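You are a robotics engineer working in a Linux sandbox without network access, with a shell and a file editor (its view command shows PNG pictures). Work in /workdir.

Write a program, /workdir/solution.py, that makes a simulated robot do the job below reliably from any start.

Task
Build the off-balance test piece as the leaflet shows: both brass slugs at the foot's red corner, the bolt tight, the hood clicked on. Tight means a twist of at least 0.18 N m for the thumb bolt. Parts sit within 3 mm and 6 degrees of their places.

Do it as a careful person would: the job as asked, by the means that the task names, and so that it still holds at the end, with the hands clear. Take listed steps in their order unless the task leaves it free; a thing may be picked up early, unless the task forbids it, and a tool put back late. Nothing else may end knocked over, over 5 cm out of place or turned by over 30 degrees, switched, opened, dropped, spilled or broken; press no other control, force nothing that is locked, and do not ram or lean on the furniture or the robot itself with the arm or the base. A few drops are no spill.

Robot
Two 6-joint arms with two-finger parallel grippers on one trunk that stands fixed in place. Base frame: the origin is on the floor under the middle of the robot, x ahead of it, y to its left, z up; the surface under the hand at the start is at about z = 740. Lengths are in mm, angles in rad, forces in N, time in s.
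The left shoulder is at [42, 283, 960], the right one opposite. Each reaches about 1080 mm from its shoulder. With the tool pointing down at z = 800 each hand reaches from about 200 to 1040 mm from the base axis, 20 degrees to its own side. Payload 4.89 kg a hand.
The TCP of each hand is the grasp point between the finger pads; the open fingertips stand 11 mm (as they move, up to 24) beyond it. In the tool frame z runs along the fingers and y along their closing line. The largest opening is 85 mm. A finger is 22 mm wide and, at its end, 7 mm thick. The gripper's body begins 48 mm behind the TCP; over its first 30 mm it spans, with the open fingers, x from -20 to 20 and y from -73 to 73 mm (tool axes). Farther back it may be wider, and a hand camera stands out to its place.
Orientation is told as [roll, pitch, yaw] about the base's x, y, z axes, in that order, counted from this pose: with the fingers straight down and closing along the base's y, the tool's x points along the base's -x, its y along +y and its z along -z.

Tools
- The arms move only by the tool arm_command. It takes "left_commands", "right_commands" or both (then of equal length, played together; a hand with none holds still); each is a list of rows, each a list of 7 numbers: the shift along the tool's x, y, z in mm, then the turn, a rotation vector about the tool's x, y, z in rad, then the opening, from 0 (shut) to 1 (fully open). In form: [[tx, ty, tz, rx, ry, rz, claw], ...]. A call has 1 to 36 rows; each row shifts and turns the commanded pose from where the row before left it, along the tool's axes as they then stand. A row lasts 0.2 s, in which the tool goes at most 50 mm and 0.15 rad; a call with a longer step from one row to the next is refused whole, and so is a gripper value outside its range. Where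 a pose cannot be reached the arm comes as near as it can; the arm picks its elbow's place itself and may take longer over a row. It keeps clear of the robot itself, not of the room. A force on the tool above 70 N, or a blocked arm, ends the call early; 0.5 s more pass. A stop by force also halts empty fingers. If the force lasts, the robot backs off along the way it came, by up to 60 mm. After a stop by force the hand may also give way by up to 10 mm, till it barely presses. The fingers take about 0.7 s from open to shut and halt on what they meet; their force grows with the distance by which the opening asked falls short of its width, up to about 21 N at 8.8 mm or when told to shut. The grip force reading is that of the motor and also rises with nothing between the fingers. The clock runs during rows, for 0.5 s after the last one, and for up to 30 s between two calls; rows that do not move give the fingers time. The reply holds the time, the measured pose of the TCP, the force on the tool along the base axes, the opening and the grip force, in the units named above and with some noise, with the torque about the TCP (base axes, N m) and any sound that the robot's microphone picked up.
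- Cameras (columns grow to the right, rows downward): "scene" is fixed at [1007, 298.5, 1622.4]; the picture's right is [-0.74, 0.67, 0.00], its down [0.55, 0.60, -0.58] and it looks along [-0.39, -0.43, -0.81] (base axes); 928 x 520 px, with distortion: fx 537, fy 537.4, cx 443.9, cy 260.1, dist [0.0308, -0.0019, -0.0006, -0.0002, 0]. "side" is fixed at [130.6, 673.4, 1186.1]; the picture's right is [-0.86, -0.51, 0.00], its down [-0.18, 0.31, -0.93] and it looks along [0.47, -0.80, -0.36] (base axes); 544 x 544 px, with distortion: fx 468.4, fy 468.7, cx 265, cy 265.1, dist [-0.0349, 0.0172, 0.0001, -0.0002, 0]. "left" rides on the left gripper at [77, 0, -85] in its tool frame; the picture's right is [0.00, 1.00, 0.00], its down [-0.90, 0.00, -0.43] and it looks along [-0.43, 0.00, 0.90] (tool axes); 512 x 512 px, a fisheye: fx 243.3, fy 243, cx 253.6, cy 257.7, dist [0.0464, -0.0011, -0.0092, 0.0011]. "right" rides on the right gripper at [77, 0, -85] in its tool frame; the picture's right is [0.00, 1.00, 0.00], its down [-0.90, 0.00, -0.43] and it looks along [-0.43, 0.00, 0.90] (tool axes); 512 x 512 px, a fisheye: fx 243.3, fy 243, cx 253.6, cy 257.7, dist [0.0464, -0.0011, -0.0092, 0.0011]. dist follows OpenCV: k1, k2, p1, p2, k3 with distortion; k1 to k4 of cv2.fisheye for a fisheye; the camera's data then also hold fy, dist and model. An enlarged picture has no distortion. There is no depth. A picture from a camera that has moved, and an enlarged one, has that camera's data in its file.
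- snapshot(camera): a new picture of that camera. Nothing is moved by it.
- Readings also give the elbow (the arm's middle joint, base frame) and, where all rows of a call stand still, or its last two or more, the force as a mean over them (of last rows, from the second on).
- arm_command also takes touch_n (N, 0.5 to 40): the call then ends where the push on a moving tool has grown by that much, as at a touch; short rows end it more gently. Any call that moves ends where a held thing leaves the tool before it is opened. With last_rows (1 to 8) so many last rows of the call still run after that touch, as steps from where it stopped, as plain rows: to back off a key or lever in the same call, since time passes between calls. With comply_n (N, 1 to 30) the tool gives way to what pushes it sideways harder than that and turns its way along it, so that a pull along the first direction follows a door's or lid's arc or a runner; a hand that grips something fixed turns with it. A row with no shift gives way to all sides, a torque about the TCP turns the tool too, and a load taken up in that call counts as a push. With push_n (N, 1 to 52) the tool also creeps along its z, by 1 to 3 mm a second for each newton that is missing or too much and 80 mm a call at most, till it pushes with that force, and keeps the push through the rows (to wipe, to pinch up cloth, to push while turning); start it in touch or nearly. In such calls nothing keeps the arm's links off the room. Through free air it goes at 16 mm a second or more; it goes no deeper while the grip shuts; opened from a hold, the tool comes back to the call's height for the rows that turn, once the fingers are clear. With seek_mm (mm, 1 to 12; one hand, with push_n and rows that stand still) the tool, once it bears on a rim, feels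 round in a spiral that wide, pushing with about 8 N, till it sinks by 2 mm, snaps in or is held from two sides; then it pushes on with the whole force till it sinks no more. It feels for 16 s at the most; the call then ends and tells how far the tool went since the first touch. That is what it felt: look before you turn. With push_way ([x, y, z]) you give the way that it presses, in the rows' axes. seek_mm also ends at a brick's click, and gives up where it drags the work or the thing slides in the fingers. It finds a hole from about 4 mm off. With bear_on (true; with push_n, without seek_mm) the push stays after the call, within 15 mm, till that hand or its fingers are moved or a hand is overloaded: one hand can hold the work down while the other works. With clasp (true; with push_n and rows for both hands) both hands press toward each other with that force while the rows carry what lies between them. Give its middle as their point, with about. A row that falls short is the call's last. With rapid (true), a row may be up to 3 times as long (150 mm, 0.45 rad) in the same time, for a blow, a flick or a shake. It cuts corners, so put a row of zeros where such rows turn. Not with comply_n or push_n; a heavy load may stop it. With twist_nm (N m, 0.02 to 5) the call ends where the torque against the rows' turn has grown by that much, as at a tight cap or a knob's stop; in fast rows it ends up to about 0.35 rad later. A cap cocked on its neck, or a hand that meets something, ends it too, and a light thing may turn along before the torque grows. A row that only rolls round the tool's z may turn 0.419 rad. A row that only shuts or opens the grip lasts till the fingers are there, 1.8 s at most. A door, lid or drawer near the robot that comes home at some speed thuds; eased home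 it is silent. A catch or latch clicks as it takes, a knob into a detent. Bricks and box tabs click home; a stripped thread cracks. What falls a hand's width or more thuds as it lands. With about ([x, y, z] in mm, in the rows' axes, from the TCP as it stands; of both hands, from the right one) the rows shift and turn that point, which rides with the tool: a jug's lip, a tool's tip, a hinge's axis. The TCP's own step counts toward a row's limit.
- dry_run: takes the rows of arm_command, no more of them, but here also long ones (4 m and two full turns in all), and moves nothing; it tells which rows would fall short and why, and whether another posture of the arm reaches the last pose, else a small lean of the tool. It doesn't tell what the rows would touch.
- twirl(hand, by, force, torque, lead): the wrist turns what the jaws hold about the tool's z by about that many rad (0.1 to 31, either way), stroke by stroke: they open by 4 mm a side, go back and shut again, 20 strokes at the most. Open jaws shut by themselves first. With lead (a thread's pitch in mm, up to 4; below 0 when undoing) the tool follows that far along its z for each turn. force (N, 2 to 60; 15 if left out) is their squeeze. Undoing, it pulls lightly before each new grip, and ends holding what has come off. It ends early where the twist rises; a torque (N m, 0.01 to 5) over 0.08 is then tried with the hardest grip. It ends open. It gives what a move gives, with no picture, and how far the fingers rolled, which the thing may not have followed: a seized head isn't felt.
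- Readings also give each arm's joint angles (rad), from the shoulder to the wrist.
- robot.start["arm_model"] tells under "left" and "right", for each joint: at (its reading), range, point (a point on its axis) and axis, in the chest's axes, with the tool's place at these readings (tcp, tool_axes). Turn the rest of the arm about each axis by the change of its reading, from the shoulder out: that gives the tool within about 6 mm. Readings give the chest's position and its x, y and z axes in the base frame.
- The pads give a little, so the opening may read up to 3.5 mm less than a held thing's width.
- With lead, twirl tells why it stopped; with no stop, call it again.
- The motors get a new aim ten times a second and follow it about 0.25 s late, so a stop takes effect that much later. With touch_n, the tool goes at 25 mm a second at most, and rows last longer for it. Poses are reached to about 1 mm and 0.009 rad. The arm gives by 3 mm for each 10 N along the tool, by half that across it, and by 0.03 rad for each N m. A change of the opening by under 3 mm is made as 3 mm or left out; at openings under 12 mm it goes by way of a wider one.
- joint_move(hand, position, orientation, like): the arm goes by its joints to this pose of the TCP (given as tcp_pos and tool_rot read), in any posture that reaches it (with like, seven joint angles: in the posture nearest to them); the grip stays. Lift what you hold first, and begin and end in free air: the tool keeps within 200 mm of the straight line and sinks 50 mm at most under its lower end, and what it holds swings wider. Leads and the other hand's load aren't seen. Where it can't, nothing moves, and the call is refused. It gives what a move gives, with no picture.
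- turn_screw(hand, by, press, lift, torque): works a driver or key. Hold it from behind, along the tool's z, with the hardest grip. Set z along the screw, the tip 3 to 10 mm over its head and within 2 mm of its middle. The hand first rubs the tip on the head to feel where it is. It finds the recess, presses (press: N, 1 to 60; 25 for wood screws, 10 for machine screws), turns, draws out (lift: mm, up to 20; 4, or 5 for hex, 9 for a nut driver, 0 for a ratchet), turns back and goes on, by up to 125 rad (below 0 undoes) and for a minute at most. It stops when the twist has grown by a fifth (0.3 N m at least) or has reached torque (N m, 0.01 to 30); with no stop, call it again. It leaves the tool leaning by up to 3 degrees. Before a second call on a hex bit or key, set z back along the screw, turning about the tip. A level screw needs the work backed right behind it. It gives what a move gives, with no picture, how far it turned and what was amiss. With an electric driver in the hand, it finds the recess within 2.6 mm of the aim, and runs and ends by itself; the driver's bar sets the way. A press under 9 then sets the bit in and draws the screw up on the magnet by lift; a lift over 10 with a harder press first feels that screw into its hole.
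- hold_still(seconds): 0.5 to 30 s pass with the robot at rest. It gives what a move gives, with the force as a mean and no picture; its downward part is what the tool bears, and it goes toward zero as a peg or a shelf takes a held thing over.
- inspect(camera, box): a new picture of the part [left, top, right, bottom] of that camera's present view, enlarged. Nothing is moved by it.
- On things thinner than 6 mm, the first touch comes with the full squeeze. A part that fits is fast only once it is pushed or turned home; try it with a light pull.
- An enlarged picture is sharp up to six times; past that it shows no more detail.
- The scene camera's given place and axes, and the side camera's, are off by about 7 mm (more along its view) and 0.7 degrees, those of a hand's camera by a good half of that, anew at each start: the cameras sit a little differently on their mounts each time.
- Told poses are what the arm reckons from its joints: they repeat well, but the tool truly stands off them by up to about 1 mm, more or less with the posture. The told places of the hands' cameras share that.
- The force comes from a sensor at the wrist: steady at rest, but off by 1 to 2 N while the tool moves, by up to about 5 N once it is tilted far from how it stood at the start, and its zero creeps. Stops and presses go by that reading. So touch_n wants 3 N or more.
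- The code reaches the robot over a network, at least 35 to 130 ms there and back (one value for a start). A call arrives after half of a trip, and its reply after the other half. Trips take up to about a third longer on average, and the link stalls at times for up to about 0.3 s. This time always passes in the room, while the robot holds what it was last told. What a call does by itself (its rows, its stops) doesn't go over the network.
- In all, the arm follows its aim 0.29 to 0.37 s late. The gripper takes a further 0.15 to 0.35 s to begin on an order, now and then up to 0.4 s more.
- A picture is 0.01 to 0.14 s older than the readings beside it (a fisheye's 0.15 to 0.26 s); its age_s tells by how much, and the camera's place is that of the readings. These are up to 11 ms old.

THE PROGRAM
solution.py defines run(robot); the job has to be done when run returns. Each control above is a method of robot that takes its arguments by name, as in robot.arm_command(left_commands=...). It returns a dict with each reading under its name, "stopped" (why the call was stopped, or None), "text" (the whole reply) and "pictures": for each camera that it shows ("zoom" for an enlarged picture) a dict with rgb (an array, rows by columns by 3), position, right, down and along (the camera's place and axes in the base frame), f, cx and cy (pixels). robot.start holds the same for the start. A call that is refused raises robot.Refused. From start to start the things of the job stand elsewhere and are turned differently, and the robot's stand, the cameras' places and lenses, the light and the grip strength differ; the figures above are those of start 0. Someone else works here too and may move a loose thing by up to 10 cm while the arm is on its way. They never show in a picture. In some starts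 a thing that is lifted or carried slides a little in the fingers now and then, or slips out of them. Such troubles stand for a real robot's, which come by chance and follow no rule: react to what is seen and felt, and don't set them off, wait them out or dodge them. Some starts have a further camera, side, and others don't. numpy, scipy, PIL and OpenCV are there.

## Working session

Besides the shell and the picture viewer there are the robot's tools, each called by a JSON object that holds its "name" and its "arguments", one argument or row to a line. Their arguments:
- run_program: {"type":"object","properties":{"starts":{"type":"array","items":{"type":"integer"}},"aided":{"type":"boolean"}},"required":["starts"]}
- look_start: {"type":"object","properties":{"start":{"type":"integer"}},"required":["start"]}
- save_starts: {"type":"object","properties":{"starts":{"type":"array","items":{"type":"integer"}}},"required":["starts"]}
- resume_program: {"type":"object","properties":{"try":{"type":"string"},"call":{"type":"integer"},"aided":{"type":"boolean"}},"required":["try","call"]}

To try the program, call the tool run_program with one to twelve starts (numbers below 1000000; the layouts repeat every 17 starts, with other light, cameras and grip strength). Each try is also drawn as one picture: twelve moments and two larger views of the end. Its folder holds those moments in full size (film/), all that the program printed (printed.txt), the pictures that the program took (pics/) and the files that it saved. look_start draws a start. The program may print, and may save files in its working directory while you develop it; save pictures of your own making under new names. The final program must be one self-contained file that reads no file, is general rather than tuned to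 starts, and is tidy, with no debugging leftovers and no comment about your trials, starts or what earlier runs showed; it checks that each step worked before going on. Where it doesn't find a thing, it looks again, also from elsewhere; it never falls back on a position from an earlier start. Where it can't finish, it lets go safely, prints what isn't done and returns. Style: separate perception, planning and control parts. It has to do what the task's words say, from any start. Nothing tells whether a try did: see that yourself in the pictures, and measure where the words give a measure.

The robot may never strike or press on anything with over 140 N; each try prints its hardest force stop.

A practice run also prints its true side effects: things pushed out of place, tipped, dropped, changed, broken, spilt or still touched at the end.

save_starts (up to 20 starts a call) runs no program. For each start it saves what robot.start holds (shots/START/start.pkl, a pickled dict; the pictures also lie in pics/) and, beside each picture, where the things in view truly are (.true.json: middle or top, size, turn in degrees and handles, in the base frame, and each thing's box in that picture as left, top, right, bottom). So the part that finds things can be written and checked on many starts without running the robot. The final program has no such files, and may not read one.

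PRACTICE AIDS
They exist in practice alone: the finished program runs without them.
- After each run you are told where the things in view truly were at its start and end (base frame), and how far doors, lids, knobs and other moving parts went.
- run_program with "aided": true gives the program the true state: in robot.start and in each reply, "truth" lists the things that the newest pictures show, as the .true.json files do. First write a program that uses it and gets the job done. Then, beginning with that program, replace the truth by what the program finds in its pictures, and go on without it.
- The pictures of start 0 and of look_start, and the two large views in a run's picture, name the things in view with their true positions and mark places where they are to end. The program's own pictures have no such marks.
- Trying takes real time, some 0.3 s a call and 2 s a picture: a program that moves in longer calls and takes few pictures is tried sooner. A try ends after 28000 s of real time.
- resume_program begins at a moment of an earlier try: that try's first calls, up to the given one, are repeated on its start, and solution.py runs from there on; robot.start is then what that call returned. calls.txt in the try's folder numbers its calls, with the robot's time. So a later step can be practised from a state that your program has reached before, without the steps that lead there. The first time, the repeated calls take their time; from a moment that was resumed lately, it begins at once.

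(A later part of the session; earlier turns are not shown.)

```bash
cd /workdir; cat src/20_models*
```

```text
# ======================================================================================================================
# Models of the parts and of the hand
# ======================================================================================================================

SEEN, EDGE, GREY, PALE, WHITE, DARK, RED, ORANGE, WOOD, GOLD, YELLOW, GREEN, BLUE = (1 << bit for bit in range(13))
UP, DOWN = (0, 0, 1), (0, 0, -1)
POCKETS = circle(15.3, 3)
RACK_HOLES = grid((-25, 25), (-50, 0, 50))
HOOD_MARKER = ('......', '......', '.####.', '..###.', '..#.#.', '......')


def line(start, end, normal_a, normal_b, pitch=3.5):
    """Edge samples as rows of point, tangent and the normals of the two faces that meet there."""
    start, run = np.array(start, float), np.subtract(end, start)
    count = max(1, round(norm(run) / pitch))
    return [np.r_[start + run * (k + 0.5) / count, run / norm(run), normal_a, normal_b] for k in range(count)]


def lathe(outline, hexagonal=False, at=(0, 0)):
    """The outer edges of an outline (radius, z), walked with the material on its left, swept round the z axis."""
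    outline = np.array(outline, float)
    runs = np.diff(outline, axis=0)
    normals = np.c_[runs[:, 1], -runs[:, 0]] / norm(runs, axis=1)[:, None]

    def around(radius, z, angle):
        return np.array([radius * np.cos(angle), radius * np.sin(angle), z])

    def corner(index, angle):
        return around(outline[index, 0] / np.cos(30 * DEG), outline[index, 1], angle)

    rows = []
    for i in range(1, len(outline) - 1):
        if normals[i - 1] @ runs[i] > 1e-6:
            continue
        for a in np.arange(0, 360, 60 if hexagonal else 360 / max(12, round(2.5 * outline[i, 0]))) * DEG:
            if hexagonal:
                faces = around(*normals[i - 1], a + 30 * DEG), around(*normals[i], a + 30 * DEG)
                rows += line(corner(i, a), corner(i, a + 60 * DEG), *faces)
            else:
                faces = around(*normals[i - 1], a), around(*normals[i], a)
                rows.append(np.r_[around(*outline[i], a) + (*at, 0), around(1, 0, a + 90 * DEG), *faces])
    for i in np.flatnonzero(runs[:, 1] > 2.5) if hexagonal else ():
        for a in np.arange(0, 360, 60) * DEG:
            rows += line(corner(i, a), corner(i + 1, a), around(1, 0, a - 30 * DEG), around(1, 0, a + 30 * DEG))
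    return rows


def block(radius, bottom, top, chamfer=1.0):
    """The outline of a block with chamfered rims."""
    side = [(radius, bottom + chamfer), (radius, top - chamfer)]
    if chamfer:
        side = [(radius - chamfer, bottom)] + side + [(radius - chamfer, top)]
    return [(0, bottom)] + side + [(0, top)]


def flanks(radius, bottom, top):
    """The two side lines of a cylinder that is seen from its x side."""
    return [row for y in (-radius, radius) for row in line((0, y, bottom), (0, y, top), (1, 0, 0), (1, 0, 0), 2)]


def holes(places, radius, z, face=1):
    """Countersunk holes in a face that looks up (1) or down (-1)."""
    outline = [(radius + 2, z), (radius + 1, z), (radius, z - face), (radius, z - 2 * face)]
    return [row for at in places for row in lathe(outline[::face], at=at)]


def drawn(corners, z):
    """A polygon that is seen from above."""
    ends = [(x, y, z) for x, y in corners]
    return [row for a, b in zip(ends, ends[1:] + ends[:1]) for row in line(a, b, UP, UP)]


def oblong(half_x, half_y, z):
    return drawn([(half_x, half_y), (-half_x, half_y), (-half_x, -half_y), (half_x, -half_y)], z)


def spots(places, z, colour, normal=UP):
    """Colour samples as rows of point, normal and the colours allowed there."""
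    return [(x, y, z, *normal, colour) for x, y in places]


def hex_spots(apothem, places, colour):
    """Colour samples on all six sides, at places (across, z) of each."""
    return [(apothem * c - across * s, apothem * s + across * c, z, c, s, 0, colour)
            for c, s in circle(1, 6, 30 * DEG) for across, z in places]


def round_spots(radius, heights, colour):
    return [(radius * np.cos(a), radius * np.sin(a), z, np.cos(a), np.sin(a), 0, colour)
            for a in (-0.6, 0, 0.6) for z in heights]


def end_spots(places, height, colour):
    return spots(places, height, colour) + spots(places, 0, colour, DOWN)


@dataclass(eq=False)
class Shape:
    """A kind of thing. Its frame has the origin in the middle of its underside and a corner along x."""
    name: str
    edges: np.ndarray
    skin: np.ndarray
    solids: list
    folds: int                  # how often it looks the same in one turn about z; 0 if it is round
    clue: tuple                 # (z, colour, mm): this colour shows within that distance of the axis at z
    marks: np.ndarray = ()      # colour samples that tell its ends and corners apart
    sockets: tuple = ()         # (x, y, z of the floor) of the holes that a slug can stand in
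    tilts: tuple = (0,)         # the tilts, in degrees, in which it usually rests
    odd_tilts: tuple = ()       # those in which it may rest after a fall
    reversible: bool = False
    count: int = 1

    def __post_init__(self):
        shuffle = np.random.default_rng(0).permutation
        self.edges, self.skin = shuffle(np.float32(self.edges)), shuffle(np.float32(self.skin))
        self.marks = np.float32(self.marks).reshape(-1, 7)
        self.corners = np.vstack([solid.corners for solid in self.solids])
        self.height = self.corners[:, 2].max()
        self.middle = np.array([0, 0, self.height / 2])
        self.flip = shift(z=self.height) @ lean(np.pi)
        self.size = norm(self.corners - self.middle, axis=1).max()


def slug(name, colour, end_colour, clue):
    return Shape(
        name, lathe(block(7, 0, 32)) + flanks(7, 1, 31),
        round_spots(7, (6, 13, 20, 27), colour) + end_spots(circle(3.5, 5), 32, end_colour),
        [prism(12, 7, 0, 32)], 0, (16, *clue), tilts=(0, 90), odd_tilts=(75, 55, 35), reversible=True, count=2)


def hex_part(name, apothem, height, edges, skin, folds, clue, **more):
    more.setdefault('solids', [prism(6, apothem, 0, height)])
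    return Shape(name, edges, skin, folds=folds, clue=clue, odd_tilts=(180, 90, 15, 165), **more)


RIM = np.vstack([circle(19, 3, 60 * DEG), circle(21, 6, 30 * DEG), circle(24, 3, 60 * DEG)])
BORE = [(0, 0)]

BRASS = slug('brass slug', GOLD, GOLD | YELLOW, (GOLD, 4))
ALUMINIUM = slug('aluminium slug', GREY | WOOD | DARK, GREY, (EDGE, 8))
PLASTIC = slug('green slug', GREEN, GREEN, (GREEN, 4))
FOOT = Shape(
    'foot',
    lathe([(28, 8)] + block(28, 0, 12, 0)[2:], True) + lathe([(25.1, 12)] + block(25.1, 0, 32)[3:], True)
    + holes(POCKETS, 7.3, 32) + holes(BORE, 3.35, 32),
    spots(RIM, 32, DARK) + hex_spots(25.1, [(0, 22)], DARK),
    [prism(6, 28, 0, 12), prism(6, 25.1, 12, 32)], 1, (32, DARK, 3),
    marks=spots([(25, 0)], 32, RED) + [(28, y, z, 0.866, y / 3.4, 0, RED) for y in (-1.7, 1.7) for z in (18, 26)],
    sockets=[(x, y, 14) for x, y in POCKETS])
CARRIER = hex_part(
    'carrier', 25.1, 36.6,
    lathe(block(25.1, 0, 36.6), True) + holes(POCKETS, 7.3, 36.6) + holes(BORE, 3.35, 36.6)
    + holes(POCKETS, 7.3, 0, -1) + holes(BORE, 3.35, 0, -1),
    end_spots(RIM, 36.6, BLUE) + hex_spots(25.1, grid((-10, 10), (9, 27)), BLUE), 3, (18, BLUE, 8),
    marks=hex_spots(25.1, grid((-3.5, 3.5), (21.5,)), PALE) + hex_spots(25.1, grid((-4, 4), (15,)), BLUE),
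    sockets=[(x, y, 18.6) for x, y in POCKETS])
KEEPER = hex_part(
    'keeper', 25.1, 18.75,
    lathe(block(25.1, 0, 18.75), True) + holes(POCKETS, 4, 18.75) + holes(BORE, 3.35, 18.75)
    + holes(POCKETS, 7.3, 0, -1) + holes(BORE, 3.35, 0, -1),
    end_spots(RIM, 18.75, WHITE) + hex_spots(25.1, [(0, 9)], PALE), 3, (9, WHITE, 12))
SLEEVE = hex_part(
    'sleeve', 28, 82.6,
    lathe([(25.4, 1), (25.4, 0)] + block(28, 0, 82.6, 0.6)[1:-1] + [(25.4, 82.6), (25.4, 81.6)], True),
    end_spots(circle(26.6, 6, 30 * DEG), 82.6, YELLOW) + hex_spots(28, grid((-8, 8), (15, 41, 68)), YELLOW),
    6, (41, YELLOW, 28), reversible=True)
END_PLATE = hex_part(
    'end plate', 28, 20.8,
    lathe(block(25.1, 0, 20.8)[:3] + block(28, 6.2, 14.2, 0)[:-1] + block(25.1, 0, 20.8)[3:], True)
    + holes(BORE, 3.35, 20.8) + holes(BORE, 3.35, 0, -1) + lathe([(12, 20.8), (11, 20.8), (10, 20.8)]),
    end_spots(RIM, 20.8, DARK) + hex_spots(28, [(0, 10)], DARK), 6, (10, DARK, 14),
    marks=spots(circle(8, 6), 20.8, GOLD | YELLOW) + spots(circle(8, 6), 0, DARK, DOWN),
    solids=[prism(6, 25.1, 0, 20.8), prism(6, 28, 6.2, 14.2)])
HOOD = hex_part(
    'hood', 28, 27,
    lathe([(25.4, 1), (25.4, 0), (28, 0)] + block(28, 0, 27)[3:], True) + oblong(13.3, 13.3, 27),
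    spots(circle(23, 12), 27, WHITE) + spots(circle(10, 4), 0, PALE, DOWN) + hex_spots(28, [(0, 13)], PALE),
    1, (13, WHITE, 14),
    marks=[(4.43 * (column - 2.5), 4.43 * (2.5 - row), 27, *UP, PALE if HOOD_MARKER[row][column] == '#' else DARK)
           for row in range(1, 5) for column in range(1, 5)])
BOLT = Shape(
    'bolt',
    lathe([(0, 0), (3, 0), (3, 1)]) + flanks(3, 1, 83) + lathe(block(7, 83, 88, 0)[:3]) + flanks(7, 83, 88)
    + lathe(block(13, 88, 98, 0)) + flanks(13, 88, 98),
    round_spots(13, (91, 95), ORANGE) + spots(circle(7, 6), 98, ORANGE),
    [prism(8, 3, 0, 83), prism(12, 7, 83, 88), prism(16, 13, 88, 98)], 0, (93, ORANGE, 3),
    tilts=(83.5,), odd_tilts=(0, 180, 70, 55, 98, 112))
NEST = Shape(
    'nest', oblong(57.25, 47.5, 6) + lathe([(40, 6)] + block(40, 0, 14, 0)[2:]),
    spots(grid((-48, 48), (-20, 20)), 6, GREY), [box((-57.3, 57.3), (-47.5, 47.5), (0, 6)), prism(16, 40, 6, 14)],
    2, (38, DARK, 3))
RACK = Shape(
    'rack', oblong(45, 75, 12) + [row for at in RACK_HOLES for row in lathe([(9, 12), (7.8, 12), (7, 12)], at=at)],
    spots(grid((-40, -10, 10, 40), (-68, -25, 25, 68)), 12, WOOD), [box((-45, 45), (-75, 75), (0, 12))],
    2, (12, WOOD, 3), sockets=[(x, y, 5) for x, y in RACK_HOLES])
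STAND = Shape(
    'bolt stand', oblong(18, 32, 4) + lathe([(11, 4)] + block(11, 0, 45)[3:]) + holes(BORE, 3.4, 45),
    spots(circle(7.5, 6), 45, GREY), [box((-18, 18), (-32, 32), (0, 4)), prism(12, 11, 4, 45)], 2, (45, DARK, 3),
    marks=spots(BORE, 45, DARK))

FIXTURES = (NEST, RACK, STAND)
PARTS = (SLEEVE, CARRIER, HOOD, KEEPER, END_PLATE, BOLT, BRASS, PLASTIC, ALUMINIUM)

POINTING_DOWN = lean(np.pi)
FULLY_OPEN = 85.0
CAMERA = shift(77, 0, -85) @ lean(-25.63 * DEG) @ spin(90 * DEG)


def finger_length(opening):
    """How far the fingertips stand beyond the TCP."""
    return np.interp(opening, (0, 14, 26, 50, 56, 70, 85), (23.6, 24.2, 23.8, 20.9, 19.6, 16, 10.5))


@lru_cache(maxsize=None)
def finger_boxes(opening):
    """Extents (x, y, z) of the pads, fingers and knuckles, in the tool's frame."""
    tip, inner = finger_length(opening), opening / 2
    one = [((-11, 11), (inner, inner + 8), (tip - 18, tip)),
           ((-11, 11), (inner, inner + 15), (tip - 42, tip - 18)),
           ((-20, 20), (inner + 2, inner + 32), (-48, tip - 42))]
    return one + [(xs, (-outer, -inner), zs) for xs, (inner, outer), zs in one]


def finger_solids(opening):
    return [box(*extents) for extents in finger_boxes(round(opening))]
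```

```bash
cd /workdir; cat src/30_perception*
```

```text
# ======================================================================================================================
# Perception
# ======================================================================================================================

RESTING = (20, 20, 0.05, 0.001, 0.001, 0.3)     # how far a fit may go along and about the axes of its frame
UNSURE = (10, 10, 5, 0.2, 0.2, 0.3)


@dataclass
class Mount:
    """What a hand's readings have to be corrected by: the camera's seat, and the arm's offset over the table."""
    seat: np.ndarray = field(default_factory=pose)
    offset: np.ndarray = field(default_factory=lambda: np.zeros(3))


def colour_map(image, scale):
    """The colours that each pixel may count as, judged against the table round it. The scale is in pixels per mm."""
    small = cv2.resize(image, (64, 64), interpolation=cv2.INTER_AREA)
    dullness = np.ptp(small, axis=2) / (small.max(2) + 1)
    plain = (dullness <= max(0.25, np.percentile(dullness, 20))) & (small.mean(2) > 0.5 * np.percentile(small.mean(2), 70))
    grey = np.median(small[plain] if plain.any() else small.reshape(-1, 3), axis=0) + 1
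    light = np.uint8(np.where(plain, 100 * (small / grey).mean(2), 100).clip(40, 250))
    light = cv2.medianBlur(np.pad(light, 32, 'reflect'), min(63, int(9 * scale) * 2 + 1))[32:-32, 32:-32]
    hue, tint, value = cv2.split(cv2.cvtColor(image / grey, cv2.COLOR_RGB2HSV))
    value = value / cv2.resize(np.float32(light) / 100, value.shape[::-1])

    def hued(low, high, least):
        return ((hue - low) % 360 < high - low) & (tint > least) & (tint * value > 0.08)

    tests = {SEEN: True, GREY: (tint < 0.22) & (value > 0.5), PALE: (tint < 0.4) & (value > 0.62),
             WHITE: (tint < 0.3) & (value > 1.1), DARK: (value < 0.68) & (tint * value < 0.14),
             RED: hued(-15, 11, 0.35), ORANGE: hued(9, 27, 0.55), WOOD: hued(22, 46, 0.2) & (tint < 0.6),
             GOLD: hued(28, 52, 0.55), YELLOW: hued(46, 66, np.where(value > 1.7, 0.15, 0.45)),
             GREEN: hued(90, 165, 0.2), BLUE: hued(195, 240, 0.3)}
    return sum(colour * passed for colour, passed in tests.items()).astype(np.uint16)


def edge_map(image, scale):
    """Near each crisp edge, a vector of length up to 1 with twice the angle of the edge's normal."""
    shrink = min(1.0, 1.4 / scale)
    small = cv2.GaussianBlur(cv2.resize(image, None, fx=shrink, fy=shrink, interpolation=cv2.INTER_AREA), (0, 0), 0.7)
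    dx, dy = (cv2.Sobel(small, -1, *order, scale=1 / 8) for order in ((1, 0), (0, 1)))
    xx, yy, xy = (dx * dx).mean(2), (dy * dy).mean(2), (dx * dy).mean(2)
    steep, angle = np.sqrt(xx + yy), np.arctan2(2 * xy, xx - yy)
    rows, columns = np.float32(np.indices(steep.shape))

    def beside(step):
        return [cv2.remap(steep, columns + k * np.cos(angle / 2), rows + k * np.sin(angle / 2), cv2.INTER_LINEAR)
                for k in (-step, step)]

    crisp = np.maximum(steep - np.mean(beside(2.5), axis=0), 0) ** 2 * (steep >= np.max(beside(1), axis=0))
    strength = crisp / (crisp + 1.2)
    vectors = cv2.GaussianBlur(np.dstack([np.cos(angle), np.sin(angle)]) * strength[..., None], (0, 0), 1.2) * 3.2
    return cv2.split(cv2.resize(vectors / np.maximum(norm(vectors, axis=2, keepdims=True), 1), image.shape[1::-1]))


class View:
    """An enlarged picture of a hand's camera. Its subject is about `depth` away."""

    def __init__(self, picture, mount, opening, depth):
        axes = np.array([picture['right'], picture['down'], picture['along']]).T
        self.told = pose(picture['position'], Rotation.from_matrix(axes).as_rotvec())
        self.mount, self.focal = mount, float(picture['f'])
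        self.centre = np.float32([picture['cx'], picture['cy']])
        self.fingers = [solid.placed(self.told @ inv(CAMERA)) for solid in finger_solids(opening)]
        image, self.scale = np.float32(picture['rgb']), self.focal / depth
        self.sharp, self.soft = (cv2.GaussianBlur(image, (0, 0), blur) for blur in (0.9, max(0.9, 0.4 * self.scale)))
        self.slopes = edge_map(image, self.scale)
        self.colours = colour_map(cv2.GaussianBlur(image, (0, 0), 0.5 * self.scale), self.scale)
        self.colours[np.hypot(*self.slopes) > 0.6] |= EDGE
        self.colours[[0, -1]] = self.colours[:, [0, -1]] = 0
        self.mask_fingers()

    def mask_fingers(self):
        self.colours[self.outline([solid.placed(shift(*self.mount.offset)) for solid in self.fingers], 3)] = 0

    @property
    def frame(self):
        return shift(*self.mount.offset) @ self.told @ self.mount.seat

    @property
    def eye(self):
        return self.frame[:3, 3]

    def project(self, points):
        """The columns and rows at which points are seen."""
        into = inv(self.frame)
        x, y, z = np.float32(into[:3, :3] @ points.T + into[:3, 3:])
        return self.focal * np.array([x, y]) / np.maximum(z, 1) + self.centre[:, None]

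    def pixel(self, columns, rows):
        """Flat indices of the nearest pixels; what is out of the picture falls on its border, which is not SEEN."""
        height, width = self.colours.shape
        return (np.clip(rows + 0.5, 0, height - 1).astype(np.int32) * width
                + np.clip(columns + 0.5, 0, width - 1).astype(np.int32))

    def shows(self, points):
        return self.colours.take(self.pixel(*self.project(points))) > 0

    def outline(self, solids, margin):
        """The pixels that solids cover, with a margin."""
        mask = np.zeros(self.colours.shape, np.uint8)
        for solid in solids:
            cv2.fillConvexPoly(mask, cv2.convexHull(np.int32(self.project(solid.corners).T.clip(-9000, 9000).copy())), 1)
        return cv2.dilate(mask, np.ones((2 * margin + 1,) * 2)) > 0

    def bare_table(self):
        """The pixels of the largest stretch of plain grey."""
        edges = cv2.dilate(self.colours & EDGE, np.ones((3, 3)))
        _, labels, stats, _ = cv2.connectedComponentsWithStats(np.uint8((self.colours & GREY > 0) & (edges == 0)), None, 4)
        return labels == 1 + stats[1:, cv2.CC_STAT_AREA].argmax() if len(stats) > 1 else labels > 0

    def in_camera(self, shape, poses):
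        """Poses in the camera's frame, round shapes spun with their x to the eye, and the eye in their frames."""
        local = np.float32(inv(self.frame) @ poses)
        eyes = -np.einsum('nji,nj->ni', local[:, :3, :3], local[:, :3, 3])
        if shape.folds == 0:
            off_axis = np.hypot(eyes[:, :1], eyes[:, 1:2]) + 1e-6
            cos, sin = (eyes[:, :2] / off_axis).T[..., None]
            x, y = local[:, :, 0], local[:, :, 1]
            local[:, :, 0], local[:, :, 1] = cos * x + sin * y, cos * y - sin * x
            eyes[:, :1], eyes[:, 1] = off_axis, 0
        return local, eyes

    def unhidden(self, shape, local, points, others):
        """Which points of a shape, posed in the camera's frame, are hidden neither by it nor by others."""
        placed = self.frame @ local
        points, eye = apply(placed, points), self.eye
        solids = [solid.placed(placed) for solid in shape.solids] + self.fingers + list(others)
        return ~np.any([solid.hides(eye, points) for solid in solids], axis=0)

    def rate(self, shape, poses, samples=None, others=None):
        """For each pose: how well its edges, skin and marks agree with the picture, and the weight of each verdict."""
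        local, eyes = self.in_camera(shape, poses)
        axes = np.ascontiguousarray(local[:, :3].transpose(1, 2, 0))

        def look_up(rows, normals, least):
            x, y, z = rows[:, :3] @ axes[:, :3] + axes[:, 3:]
            z = np.maximum(z, 1)
            x, y = x / z, y / z
            index = self.pixel(self.focal * x + self.centre[0], self.focal * y + self.centre[1])
            colours = self.colours.take(index)
            front = np.any([n @ eyes.T - (n * rows[:, :3]).sum(1)[:, None] > least * z for n in normals], axis=0)
            shown = front & (colours > 0)
            if others is not None:
                shown &= self.unhidden(shape, local[0], rows[:, :3], others)[:, None]
            return x, y, index, colours, front, shown

        edges = shape.edges[:samples]
        x, y, index, _, front, shown = look_up(edges, (edges[:, 6:9], edges[:, 9:]), 0.0)
        tx, ty, tz = edges[:, 3:6] @ axes[:, :3]
        tx, ty = tx - x * tz, ty - y * tz
        length = np.sqrt(tx * tx + ty * ty) + 1e-6
        along = ((ty * ty - tx * tx) * self.slopes[0].take(index) - 2 * tx * ty * self.slopes[1].take(index)) / length
        verdicts = [((along * shown).sum(0), (length * shown).sum(0), (length * front).sum(0))]
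        for rows in (shape.skin[:samples and samples // 2], shape.marks[:samples and 0]):
            *_, colours, front, shown = look_up(rows, (rows[:, 3:6],), 0.25)
            verdicts.append((((colours & np.uint16(rows[:, 6:]) > 0) & shown).sum(0), shown.sum(0), front.sum(0)))
        hits, shown, front = np.float32(verdicts).transpose(1, 0, 2)
        return hits / (shown + 1e-6), (shown / (front + 1e-6)) ** 2

    def visible_edges(self, shape, placed, others):
        """Points and tangents of the edges that the camera sees, in its frame."""
        (local,), (eye,) = self.in_camera(shape, placed[None])
        edges = shape.edges
        sight = eye - edges[:, :3]
        front = np.maximum((edges[:, 6:9] * sight).sum(1), (edges[:, 9:] * sight).sum(1)) > 0.02 * norm(eye)
        edges = edges[front & self.unhidden(shape, local, edges[:, :3], others)]
        return apply(local, edges[:, :3]), edges[:, 3:6] @ local[:3, :3].T

    def discount(self, shape, placed, others):
        """Wipes a known thing's edges from the edge map, so that they do not speak for anything else."""
        points, tangents = self.visible_edges(shape, placed, others)
        ends = [points + side * 1.8 * tangents for side in (-1, 1)]
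        strokes = np.stack([self.focal * end[:, :2] / np.maximum(end[:, 2:], 1) + self.centre for end in ends], 1)
        for slope in self.slopes:
            cv2.polylines(slope, np.int32(strokes.round().clip(-9000, 9000)), False, 0, round(3 * self.scale))

    def match(self, shape, placed, others, reach):
        """Visible edge points in the camera's frame, the image normals there, how many pixels along these the nearest
        clear edges lie (within about `reach` mm), and the width of that search in pixels."""
        points, tangents = self.visible_edges(shape, placed, others)
        flat = points[:, :2] / points[:, 2:]
        pixels, runs = self.focal * flat + self.centre, tangents[:, :2] - flat * tangents[:, 2:]
        keep = (norm(runs, axis=1) > 0.25) & (pixels > 4).all(1) & (pixels < np.array(self.colours.shape[::-1]) - 5).all(1)
        if keep.sum() < 8:
            return None
        points, pixels, runs = points[keep], pixels[keep], runs[keep] / norm(runs[keep], axis=1)[:, None]
        normals = np.c_[-runs[:, 1], runs[:, 0]]
        scale = self.focal / np.median(points[:, 2])
        window = max(1.2, reach * scale)
        image, step = (self.soft, max(0.5, scale / 4)) if reach > 1 else (self.sharp, 0.5)
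        offsets = step * np.arange(-int(2 * window / step) - 3, int(2 * window / step) + 4)
        across = pixels[:, None] + offsets[:, None] * normals[:, None]
        profiles = np.mean([cv2.remap(image, np.float32(across + k * scale * runs[:, None]), None, cv2.INTER_LINEAR,
                                      borderMode=cv2.BORDER_REPLICATE) for k in (-0.4, -0.2, 0, 0.2, 0.4)], axis=0)
        steep = norm(profiles[:, 2:] - profiles[:, :-2], axis=2)
        before, here, after = steep[:, :-2], steep[:, 1:-1], steep[:, 2:]
        appeal = np.sqrt(here) * np.exp(-0.5 * (offsets[2:-2] / window) ** 2)
        appeal[(here <= before) | (here < after) | (here < 1.5)] = 0
        found = np.flatnonzero(appeal.max(1) > 0)
        peak = appeal[found].argmax(1)
        before, here, after = before[found, peak], here[found, peak], after[found, peak]
        misses = offsets[2:-2][peak] + 0.5 * step * (before - after) / (before - 2 * here + after)
        return points[found], normals[found], misses, window

    def leverage(self, points, normals, frame):
        """How far points (in the camera's frame) move along image normals as they shift and turn in a frame."""
        pull = np.c_[normals, -(normals * points[:, :2]).sum(1) / points[:, 2]] * self.focal / points[:, 2:]
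        into = inv(frame) @ self.frame
        pull = pull @ into[:3, :3].T
        return np.c_[pull, np.cross(apply(into, points), pull)]


def rate(shape, poses, views, samples=None, others=None):
    """How well each pose agrees with all the pictures that show it: 0 to 1 for its edges, its skin and its marks."""
    sums, weights = np.zeros((2, 3, len(poses)))
    middles = poses[:, :3, :3] @ shape.middle + poses[:, :3, 3]
    for view in views:
        shown = np.flatnonzero(view.shows(middles))
        for start in range(0, len(shown), 1500):
            some = shown[start:start + 1500]
            verdicts, trust = view.rate(shape, poses[some], samples, others)
            sums[:, some] += verdicts * trust
            weights[:, some] += trust
    return (sums + [[0], [0.025], [0.05]]) / (weights + [[0.05 * min(len(views), 6)], [0.05], [0.05]])


def score(shape, poses, views, samples=None, others=None):
    edges, skin, marks = rate(shape, poses, views, samples, others)
    return edges * skin * (0.5 + 0.5 * marks)


def solve(rows, misses, windows, gone, leeway):
    """A robust least-squares step, held back by the leeway of each unknown, of which `gone` is already used."""
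    stiffness = np.diag(1 / np.square(leeway))
    step = np.zeros(len(leeway))
    for _ in range(4):
        weights = 1 / (1 + (2.5 * (misses - rows @ step) / windows) ** 2) / (3 + windows) ** 2
        weighted = rows.T * weights
        step = np.linalg.solve(weighted @ rows + stiffness, weighted @ misses - stiffness @ gone)
    return step


def fit(shape, guess, views, others=(), leeway=RESTING, frame=None, reaches=(2.5, 1.5, 1, 0.6, 0.4, 0.25)):
    """The pose near a guess whose edges lie best on those in the pictures."""
    frame = pose(apply(guess, shape.middle)) if frame is None else frame
    views = [view for view in views if view.shows(apply(guess, shape.corners)).any()]
    placed, gone = guess, np.zeros(6)
    for reach in reaches:
        rows = [np.zeros((0, 8))]
        for view in views:
            if found := view.match(shape, placed, others, reach):
                points, normals, misses, window = found
                rows.append(np.c_[view.leverage(points, normals, frame), misses, np.full(len(misses), window)])
        rows = np.vstack(rows)
        step = solve(rows[:, :6], rows[:, 6], rows[:, 7], gone, leeway)
        placed, gone = frame @ pose(step[:3], step[3:]) @ inv(frame) @ placed, gone + step
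    return placed



class Relief:
    """Heights on a grid over the bench."""
    CORNER, CELL, SHAPE = np.array([100.0, -900.0]), 2.0, (600, 900)

    def __init__(self, heights=TABLE):
        self.heights = np.zeros(self.SHAPE, np.float32) + np.float32(heights)

    @classmethod
    def places(cls, mask):
        return np.argwhere(mask) * cls.CELL + cls.CORNER

    def add(self, things, with_sockets=False):
        for thing in things:
            for solid in thing.solids:
                cover = cv2.fillConvexPoly(np.zeros(self.SHAPE, np.uint8), cv2.convexHull(self.cells(solid.corners)), 1)
                np.maximum(self.heights, solid.corners[:, 2].max(), out=self.heights, where=cover > 0)
            for socket in thing.shape.sockets if with_sockets else ():
                floor = apply(thing.pose, socket)
                cv2.circle(self.heights, self.cells(floor).tolist(), 5, floor[2], -1)
        return self

    def cells(self, points):
        """(column, row) of the cells under points."""
        return np.int32(((points[..., 1::-1] - self.CORNER[::-1]) / self.CELL).round().clip(0, np.array(self.SHAPE[::-1]) - 1))

    def under(self, points):
        cells = self.cells(points)
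        return self.heights[cells[..., 1], cells[..., 0]]

    def grown(self, margin):
        disc = cv2.getStructuringElement(cv2.MORPH_ELLIPSE, (2 * round(margin / self.CELL) + 1,) * 2)
        return Relief(cv2.dilate(self.heights, disc))

    def settle(self, shape, turn, places):
        """Poses of a shape, turned as given, that rests on this relief with its clue over each of the places."""
        offset = turn[:3, 2] * shape.clue[0]
        corners = apply(turn, shape.corners) - (*offset[:2], 0)
        corners = corners[corners[:, 2] < corners[:, 2].min() + (12 if turn[2, 2] ** 2 < 0.999 else 1)]
        poses = np.tile(turn, (len(places), 1, 1))
        poses[:, :2, 3] = places - offset[:2]
        poses[:, 2, 3] = (self.under(places[:, None] + 0.9 * corners[:, :2]) - corners[:, 2]).max(1)
        return poses


def patch(middle, radius, pitch=2.0):
    offsets = grid(*[np.arange(-(radius // pitch), radius // pitch + 1) * pitch] * 2)
    return offsets[norm(offsets, axis=1) <= radius] + middle[:2]


def attitudes(shape, tilt):
    """The ways that a shape with this tilt can be turned, close enough together for the edge map."""
    level, lying = tilt in (0, 180), tilt == 90
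    arm = norm(apply(lean(tilt * DEG), shape.corners - (0, 0, shape.clue[0]))[:, :2], axis=1).max()
    if level:
        span = 0 if shape.folds == 0 else 180 if shape.folds == 2 else 60
    else:
        span = 180 if lying and shape.reversible else 360
    headings = np.linspace(0, span * DEG, max(1, round(span * DEG * arm / 4)), endpoint=False)
    spins = (0,) if level or shape.folds == 0 else (30,) if lying else (0, 30)
    return [spin(heading) @ lean(tilt * DEG) @ spin(angle * DEG) for heading in headings for angle in spins]


def clued(shape, points, views):
    """Which points have the shape's telltale colour close by, in most of the pictures that show them."""
    _, colour, within = shape.clue
    votes = np.zeros(len(points))
    for view in views:
        verdicts = np.where(cv2.distanceTransform(np.uint8(view.colours & colour == 0), cv2.DIST_L2, 3)
                            <= within * view.scale, 1.1, -1.0) * (view.colours > 0)
        votes += verdicts.take(view.pixel(*view.project(points)))
    return votes > 0


def best_of(shape, poses, views, count, apart=8):
    """The few poses, some way apart, that agree best with the pictures."""
    for samples, keep in ((28, 3000), (110, 300)):
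        poses = poses[np.argsort(-score(shape, poses, views, samples))[:keep]]
    best = []
    while len(poses) and len(best) < count:
        best.append(poses[0])
        poses = poses[norm((poses - poses[0])[:, :3] @ np.r_[shape.middle, 1], axis=1) > apart]
    return best


def refine(shape, guess, views, others):
    """A guess fitted to the pictures, with its corners and ends told apart, and its score."""
    def judge(placed):
        return score(shape, placed[None], views, others=others)[0]

    placed = fit(shape, guess, views, others)
    if shape.folds in (1, 3, 6):
        ends = [placed] + [placed @ shape.flip] * (180 in shape.odd_tilts and not shape.reversible)
        turned = max((end @ spin(k * 60 * DEG) for end in ends for k in range(6 // shape.folds)), key=judge)
        placed = fit(shape, turned, views, others)
    leaning = fit(shape, placed, views, others, UNSURE)
    return max((judge(placed), placed), (judge(leaning) - 0.05, leaning), key=lambda found: found[0])


def search(shape, views, places, tilts, floor, others=(), count=1):
    """The likeliest poses of a shape that rests on the floor over some of the places, as (score, pose), best first."""
    found = []
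    for tilt in tilts:
        turns = attitudes(shape, tilt)
        height = turns[0][2, 2] * shape.clue[0] - apply(turns[0], shape.corners)[:, 2].min()
        likely = places[clued(shape, np.c_[places, floor.under(places) + height], views)]
        if len(likely):
            poses = np.concatenate([floor.settle(shape, turn, likely) for turn in turns])
            found += [refine(shape, guess, views, others) for guess in best_of(shape, poses, views, count)]
    return sorted(found, key=lambda item: -item[0])


def calibrate(foot, sightings):
    """Corrects the hands' mounts so that all pictures show the foot in one place, and returns that pose.

    A sighting is a view with the pose that the foot seems to have in it."""
    mounts = list({id(view.mount): view.mount for view, _ in sightings}.values())
    targets = [view.project(apply(seeming, FOOT.corners)) for view, seeming in sightings]
    leeway = np.r_[30, 30, 0.01, 1e-4, 1e-4, 0.3, np.tile([4, 4, 7, 0.012, 0.012, 0.012, 0.7, 0.7, 1.5], len(mounts))]
    gone = np.zeros(len(leeway))
    for reach in (None, None, None, 1.0, 0.6, 0.4, 0.25, 0.25):
        frame, rows = pose(foot[:3, 3]), []
        for (view, _), target in zip(sightings, targets):
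            if reach:
                found = view.match(FOOT, foot, (), reach)
            else:
                corners = apply(foot, FOOT.corners)
                found = (np.tile(apply(inv(view.frame), corners), (2, 1)), np.repeat(np.eye(2), len(corners), axis=0),
                         (target - view.project(corners)).ravel(), 6 * view.scale + 20 * (not gone.any()))
            if found:
                points, normals, misses, window = found
                row, first = np.zeros((len(misses), len(leeway))), 6 + 9 * [id(m) for m in mounts].index(id(view.mount))
                row[:, :6] = view.leverage(points, normals, frame)
                row[:, first:first + 6] = -view.leverage(points, normals, view.frame)
                row[:, first + 6:first + 9] = -row[:, :3]
                rows.append(np.c_[row, misses, np.full(len(misses), window)])
        rows = np.vstack(rows)
        step = solve(rows[:, :-2], rows[:, -2], rows[:, -1], gone, leeway)
        foot, gone = frame @ pose(step[:3], step[3:6]) @ inv(frame) @ foot, gone + step
        for mount, change in zip(mounts, step[6:].reshape(-1, 9)):
            mount.seat, mount.offset = mount.seat @ pose(change[:3], change[3:6]), mount.offset + change[6:]
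    return foot


def widened(mask, margin):
    """A mask over the bench's grid, grown by a margin, or shrunk by a negative one."""
    if margin < 0:
        return ~widened(~mask, -margin)
    return cv2.distanceTransform(np.uint8(~mask), cv2.DIST_L2, 5) * Relief.CELL <= margin


@dataclass(eq=False)
class Thing:
    shape: Shape
    pose: np.ndarray
    loose: bool = True

    @property
    def solids(self):
        return [solid.placed(self.pose) for solid in self.shape.solids]

    @property
    def middle(self):
        return apply(self.pose, self.shape.middle)

    def overlaps(self, other):
        points = apply(self.pose, 0.6 * (np.vstack([self.shape.corners, self.shape.middle]) - self.shape.middle)
                       + self.shape.middle)
        return any(solid.distance(points).min() < -2 for solid in other.solids)


class Bench:
    """What stands where: the known things, the bare table, and clutter, which is whatever else hides the table."""
    CONVINCING = 0.24

    def __init__(self):
        self.things, self.disproved = [], []
        self.bare = np.zeros(Relief.SHAPE, bool)
        self.clutter = Relief()

    def loose(self, shape):
        return [thing for thing in self.things if thing.loose and thing.shape is shape]

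    def solids(self, without=None):
        return [solid for thing in self.things if thing is not without for solid in thing.solids]

    def floor(self):
        """What a loose thing can rest on."""
        return Relief().add([thing for thing in self.things if not thing.loose], with_sockets=True)

    def skyline(self, without=None):
        return Relief(self.clutter.heights).add([thing for thing in self.things if thing is not without])

    def disprove(self, thing):
        self.things.remove(thing)
        self.disproved.append(thing)

    def map_table(self, views):
        points = np.c_[Relief.places(np.ones(Relief.SHAPE)), np.full(self.bare.size, TABLE)]
        bare, hidden = np.zeros((2, self.bare.size), bool)
        for view in views:
            index = view.pixel(*view.project(points))
            bare |= view.bare_table().take(index)
            hidden |= view.colours.take(index) > 0
        self.bare = bare.reshape(Relief.SHAPE) | self.bare & ~hidden.reshape(Relief.SHAPE)

    def table_top(self):
        """The bare table together with the gaps that things on it leave."""
        return widened(widened(self.bare, 85), -83)

    def map_clutter(self):
        """Takes clutter to rise steeply from its rim, as the leaflet does, and to go on behind the table."""
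        area = np.zeros(Relief.SHAPE, np.uint8)
        cv2.fillConvexPoly(area, cv2.convexHull(cv2.findNonZero(np.uint8(self.bare))), 1)
        area = widened(np.maximum.accumulate(area, axis=0) > 0, -20)
        known = widened(Relief().add(self.things).heights > TABLE, 10)
        rest = area & ~known & ~widened(self.bare, 2)
        rest = widened(widened(rest, -11), 13)
        behind = np.minimum.accumulate(rest[::-1], axis=0)[::-1].cumsum(axis=0)
        inward = np.maximum(cv2.distanceTransform(np.uint8(rest), cv2.DIST_L2, 5), behind) * Relief.CELL
        self.clutter = Relief(TABLE + rest * np.minimum(20 + 2.2 * inward, 280))

    def add_missing(self, shape, views, area, tilts):
        missing = shape.count - sum(thing.shape is shape for thing in self.things)
        if missing <= 0:
            return
        places = Relief.places(area & (Relief().add(thing for thing in self.things if thing.loose).heights == TABLE))
        if shape.size > 60:
            places = places[(places % 4 == 0).all(1)]
        found = []
        for rating, placed in search(shape, views, places, tilts, self.floor(), self.solids(), missing + 2):
            thing = Thing(shape, placed, loose=shape in PARTS)
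            doubts = sum(old.shape is shape and norm(old.middle - thing.middle) < 8 for old in self.disproved)
            found.append((rating - 0.12 * doubts, thing))
        for rating, thing in sorted(found, key=lambda item: -item[0]):
            rivals = [other for other in self.things if other.loose or not other.shape.sockets or shape.folds]
            if missing and rating > self.CONVINCING and not any(thing.overlaps(other) for other in rivals):
                self.things.append(thing)
                missing -= 1

    def take_stock(self, views, fallen=()):
        """Checks the loose things that the pictures show, and looks for those that are missing."""
        self.map_table(views)
        for thing in [thing for thing in self.things if thing.loose]:
            showing = [view for view in views if view.shows(thing.middle[None])[0]]
            if showing:
                rating, thing.pose = refine(thing.shape, thing.pose, showing, self.solids(thing))
                if rating < self.CONVINCING:
                    self.things.remove(thing)
        area = self.table_top()
        for shape in (RACK, STAND):
            self.add_missing(shape, views, area, shape.tilts)
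        for thing in self.things:
            for view in views:
                if not thing.loose and view.shows(apply(thing.pose, thing.shape.corners)).any():
                    view.discount(thing.shape, thing.pose, self.solids(thing))
        for shape in PARTS:
            self.add_missing(shape, views, area, shape.tilts + shape.odd_tilts * (shape in fallen))
        self.map_clutter()
```

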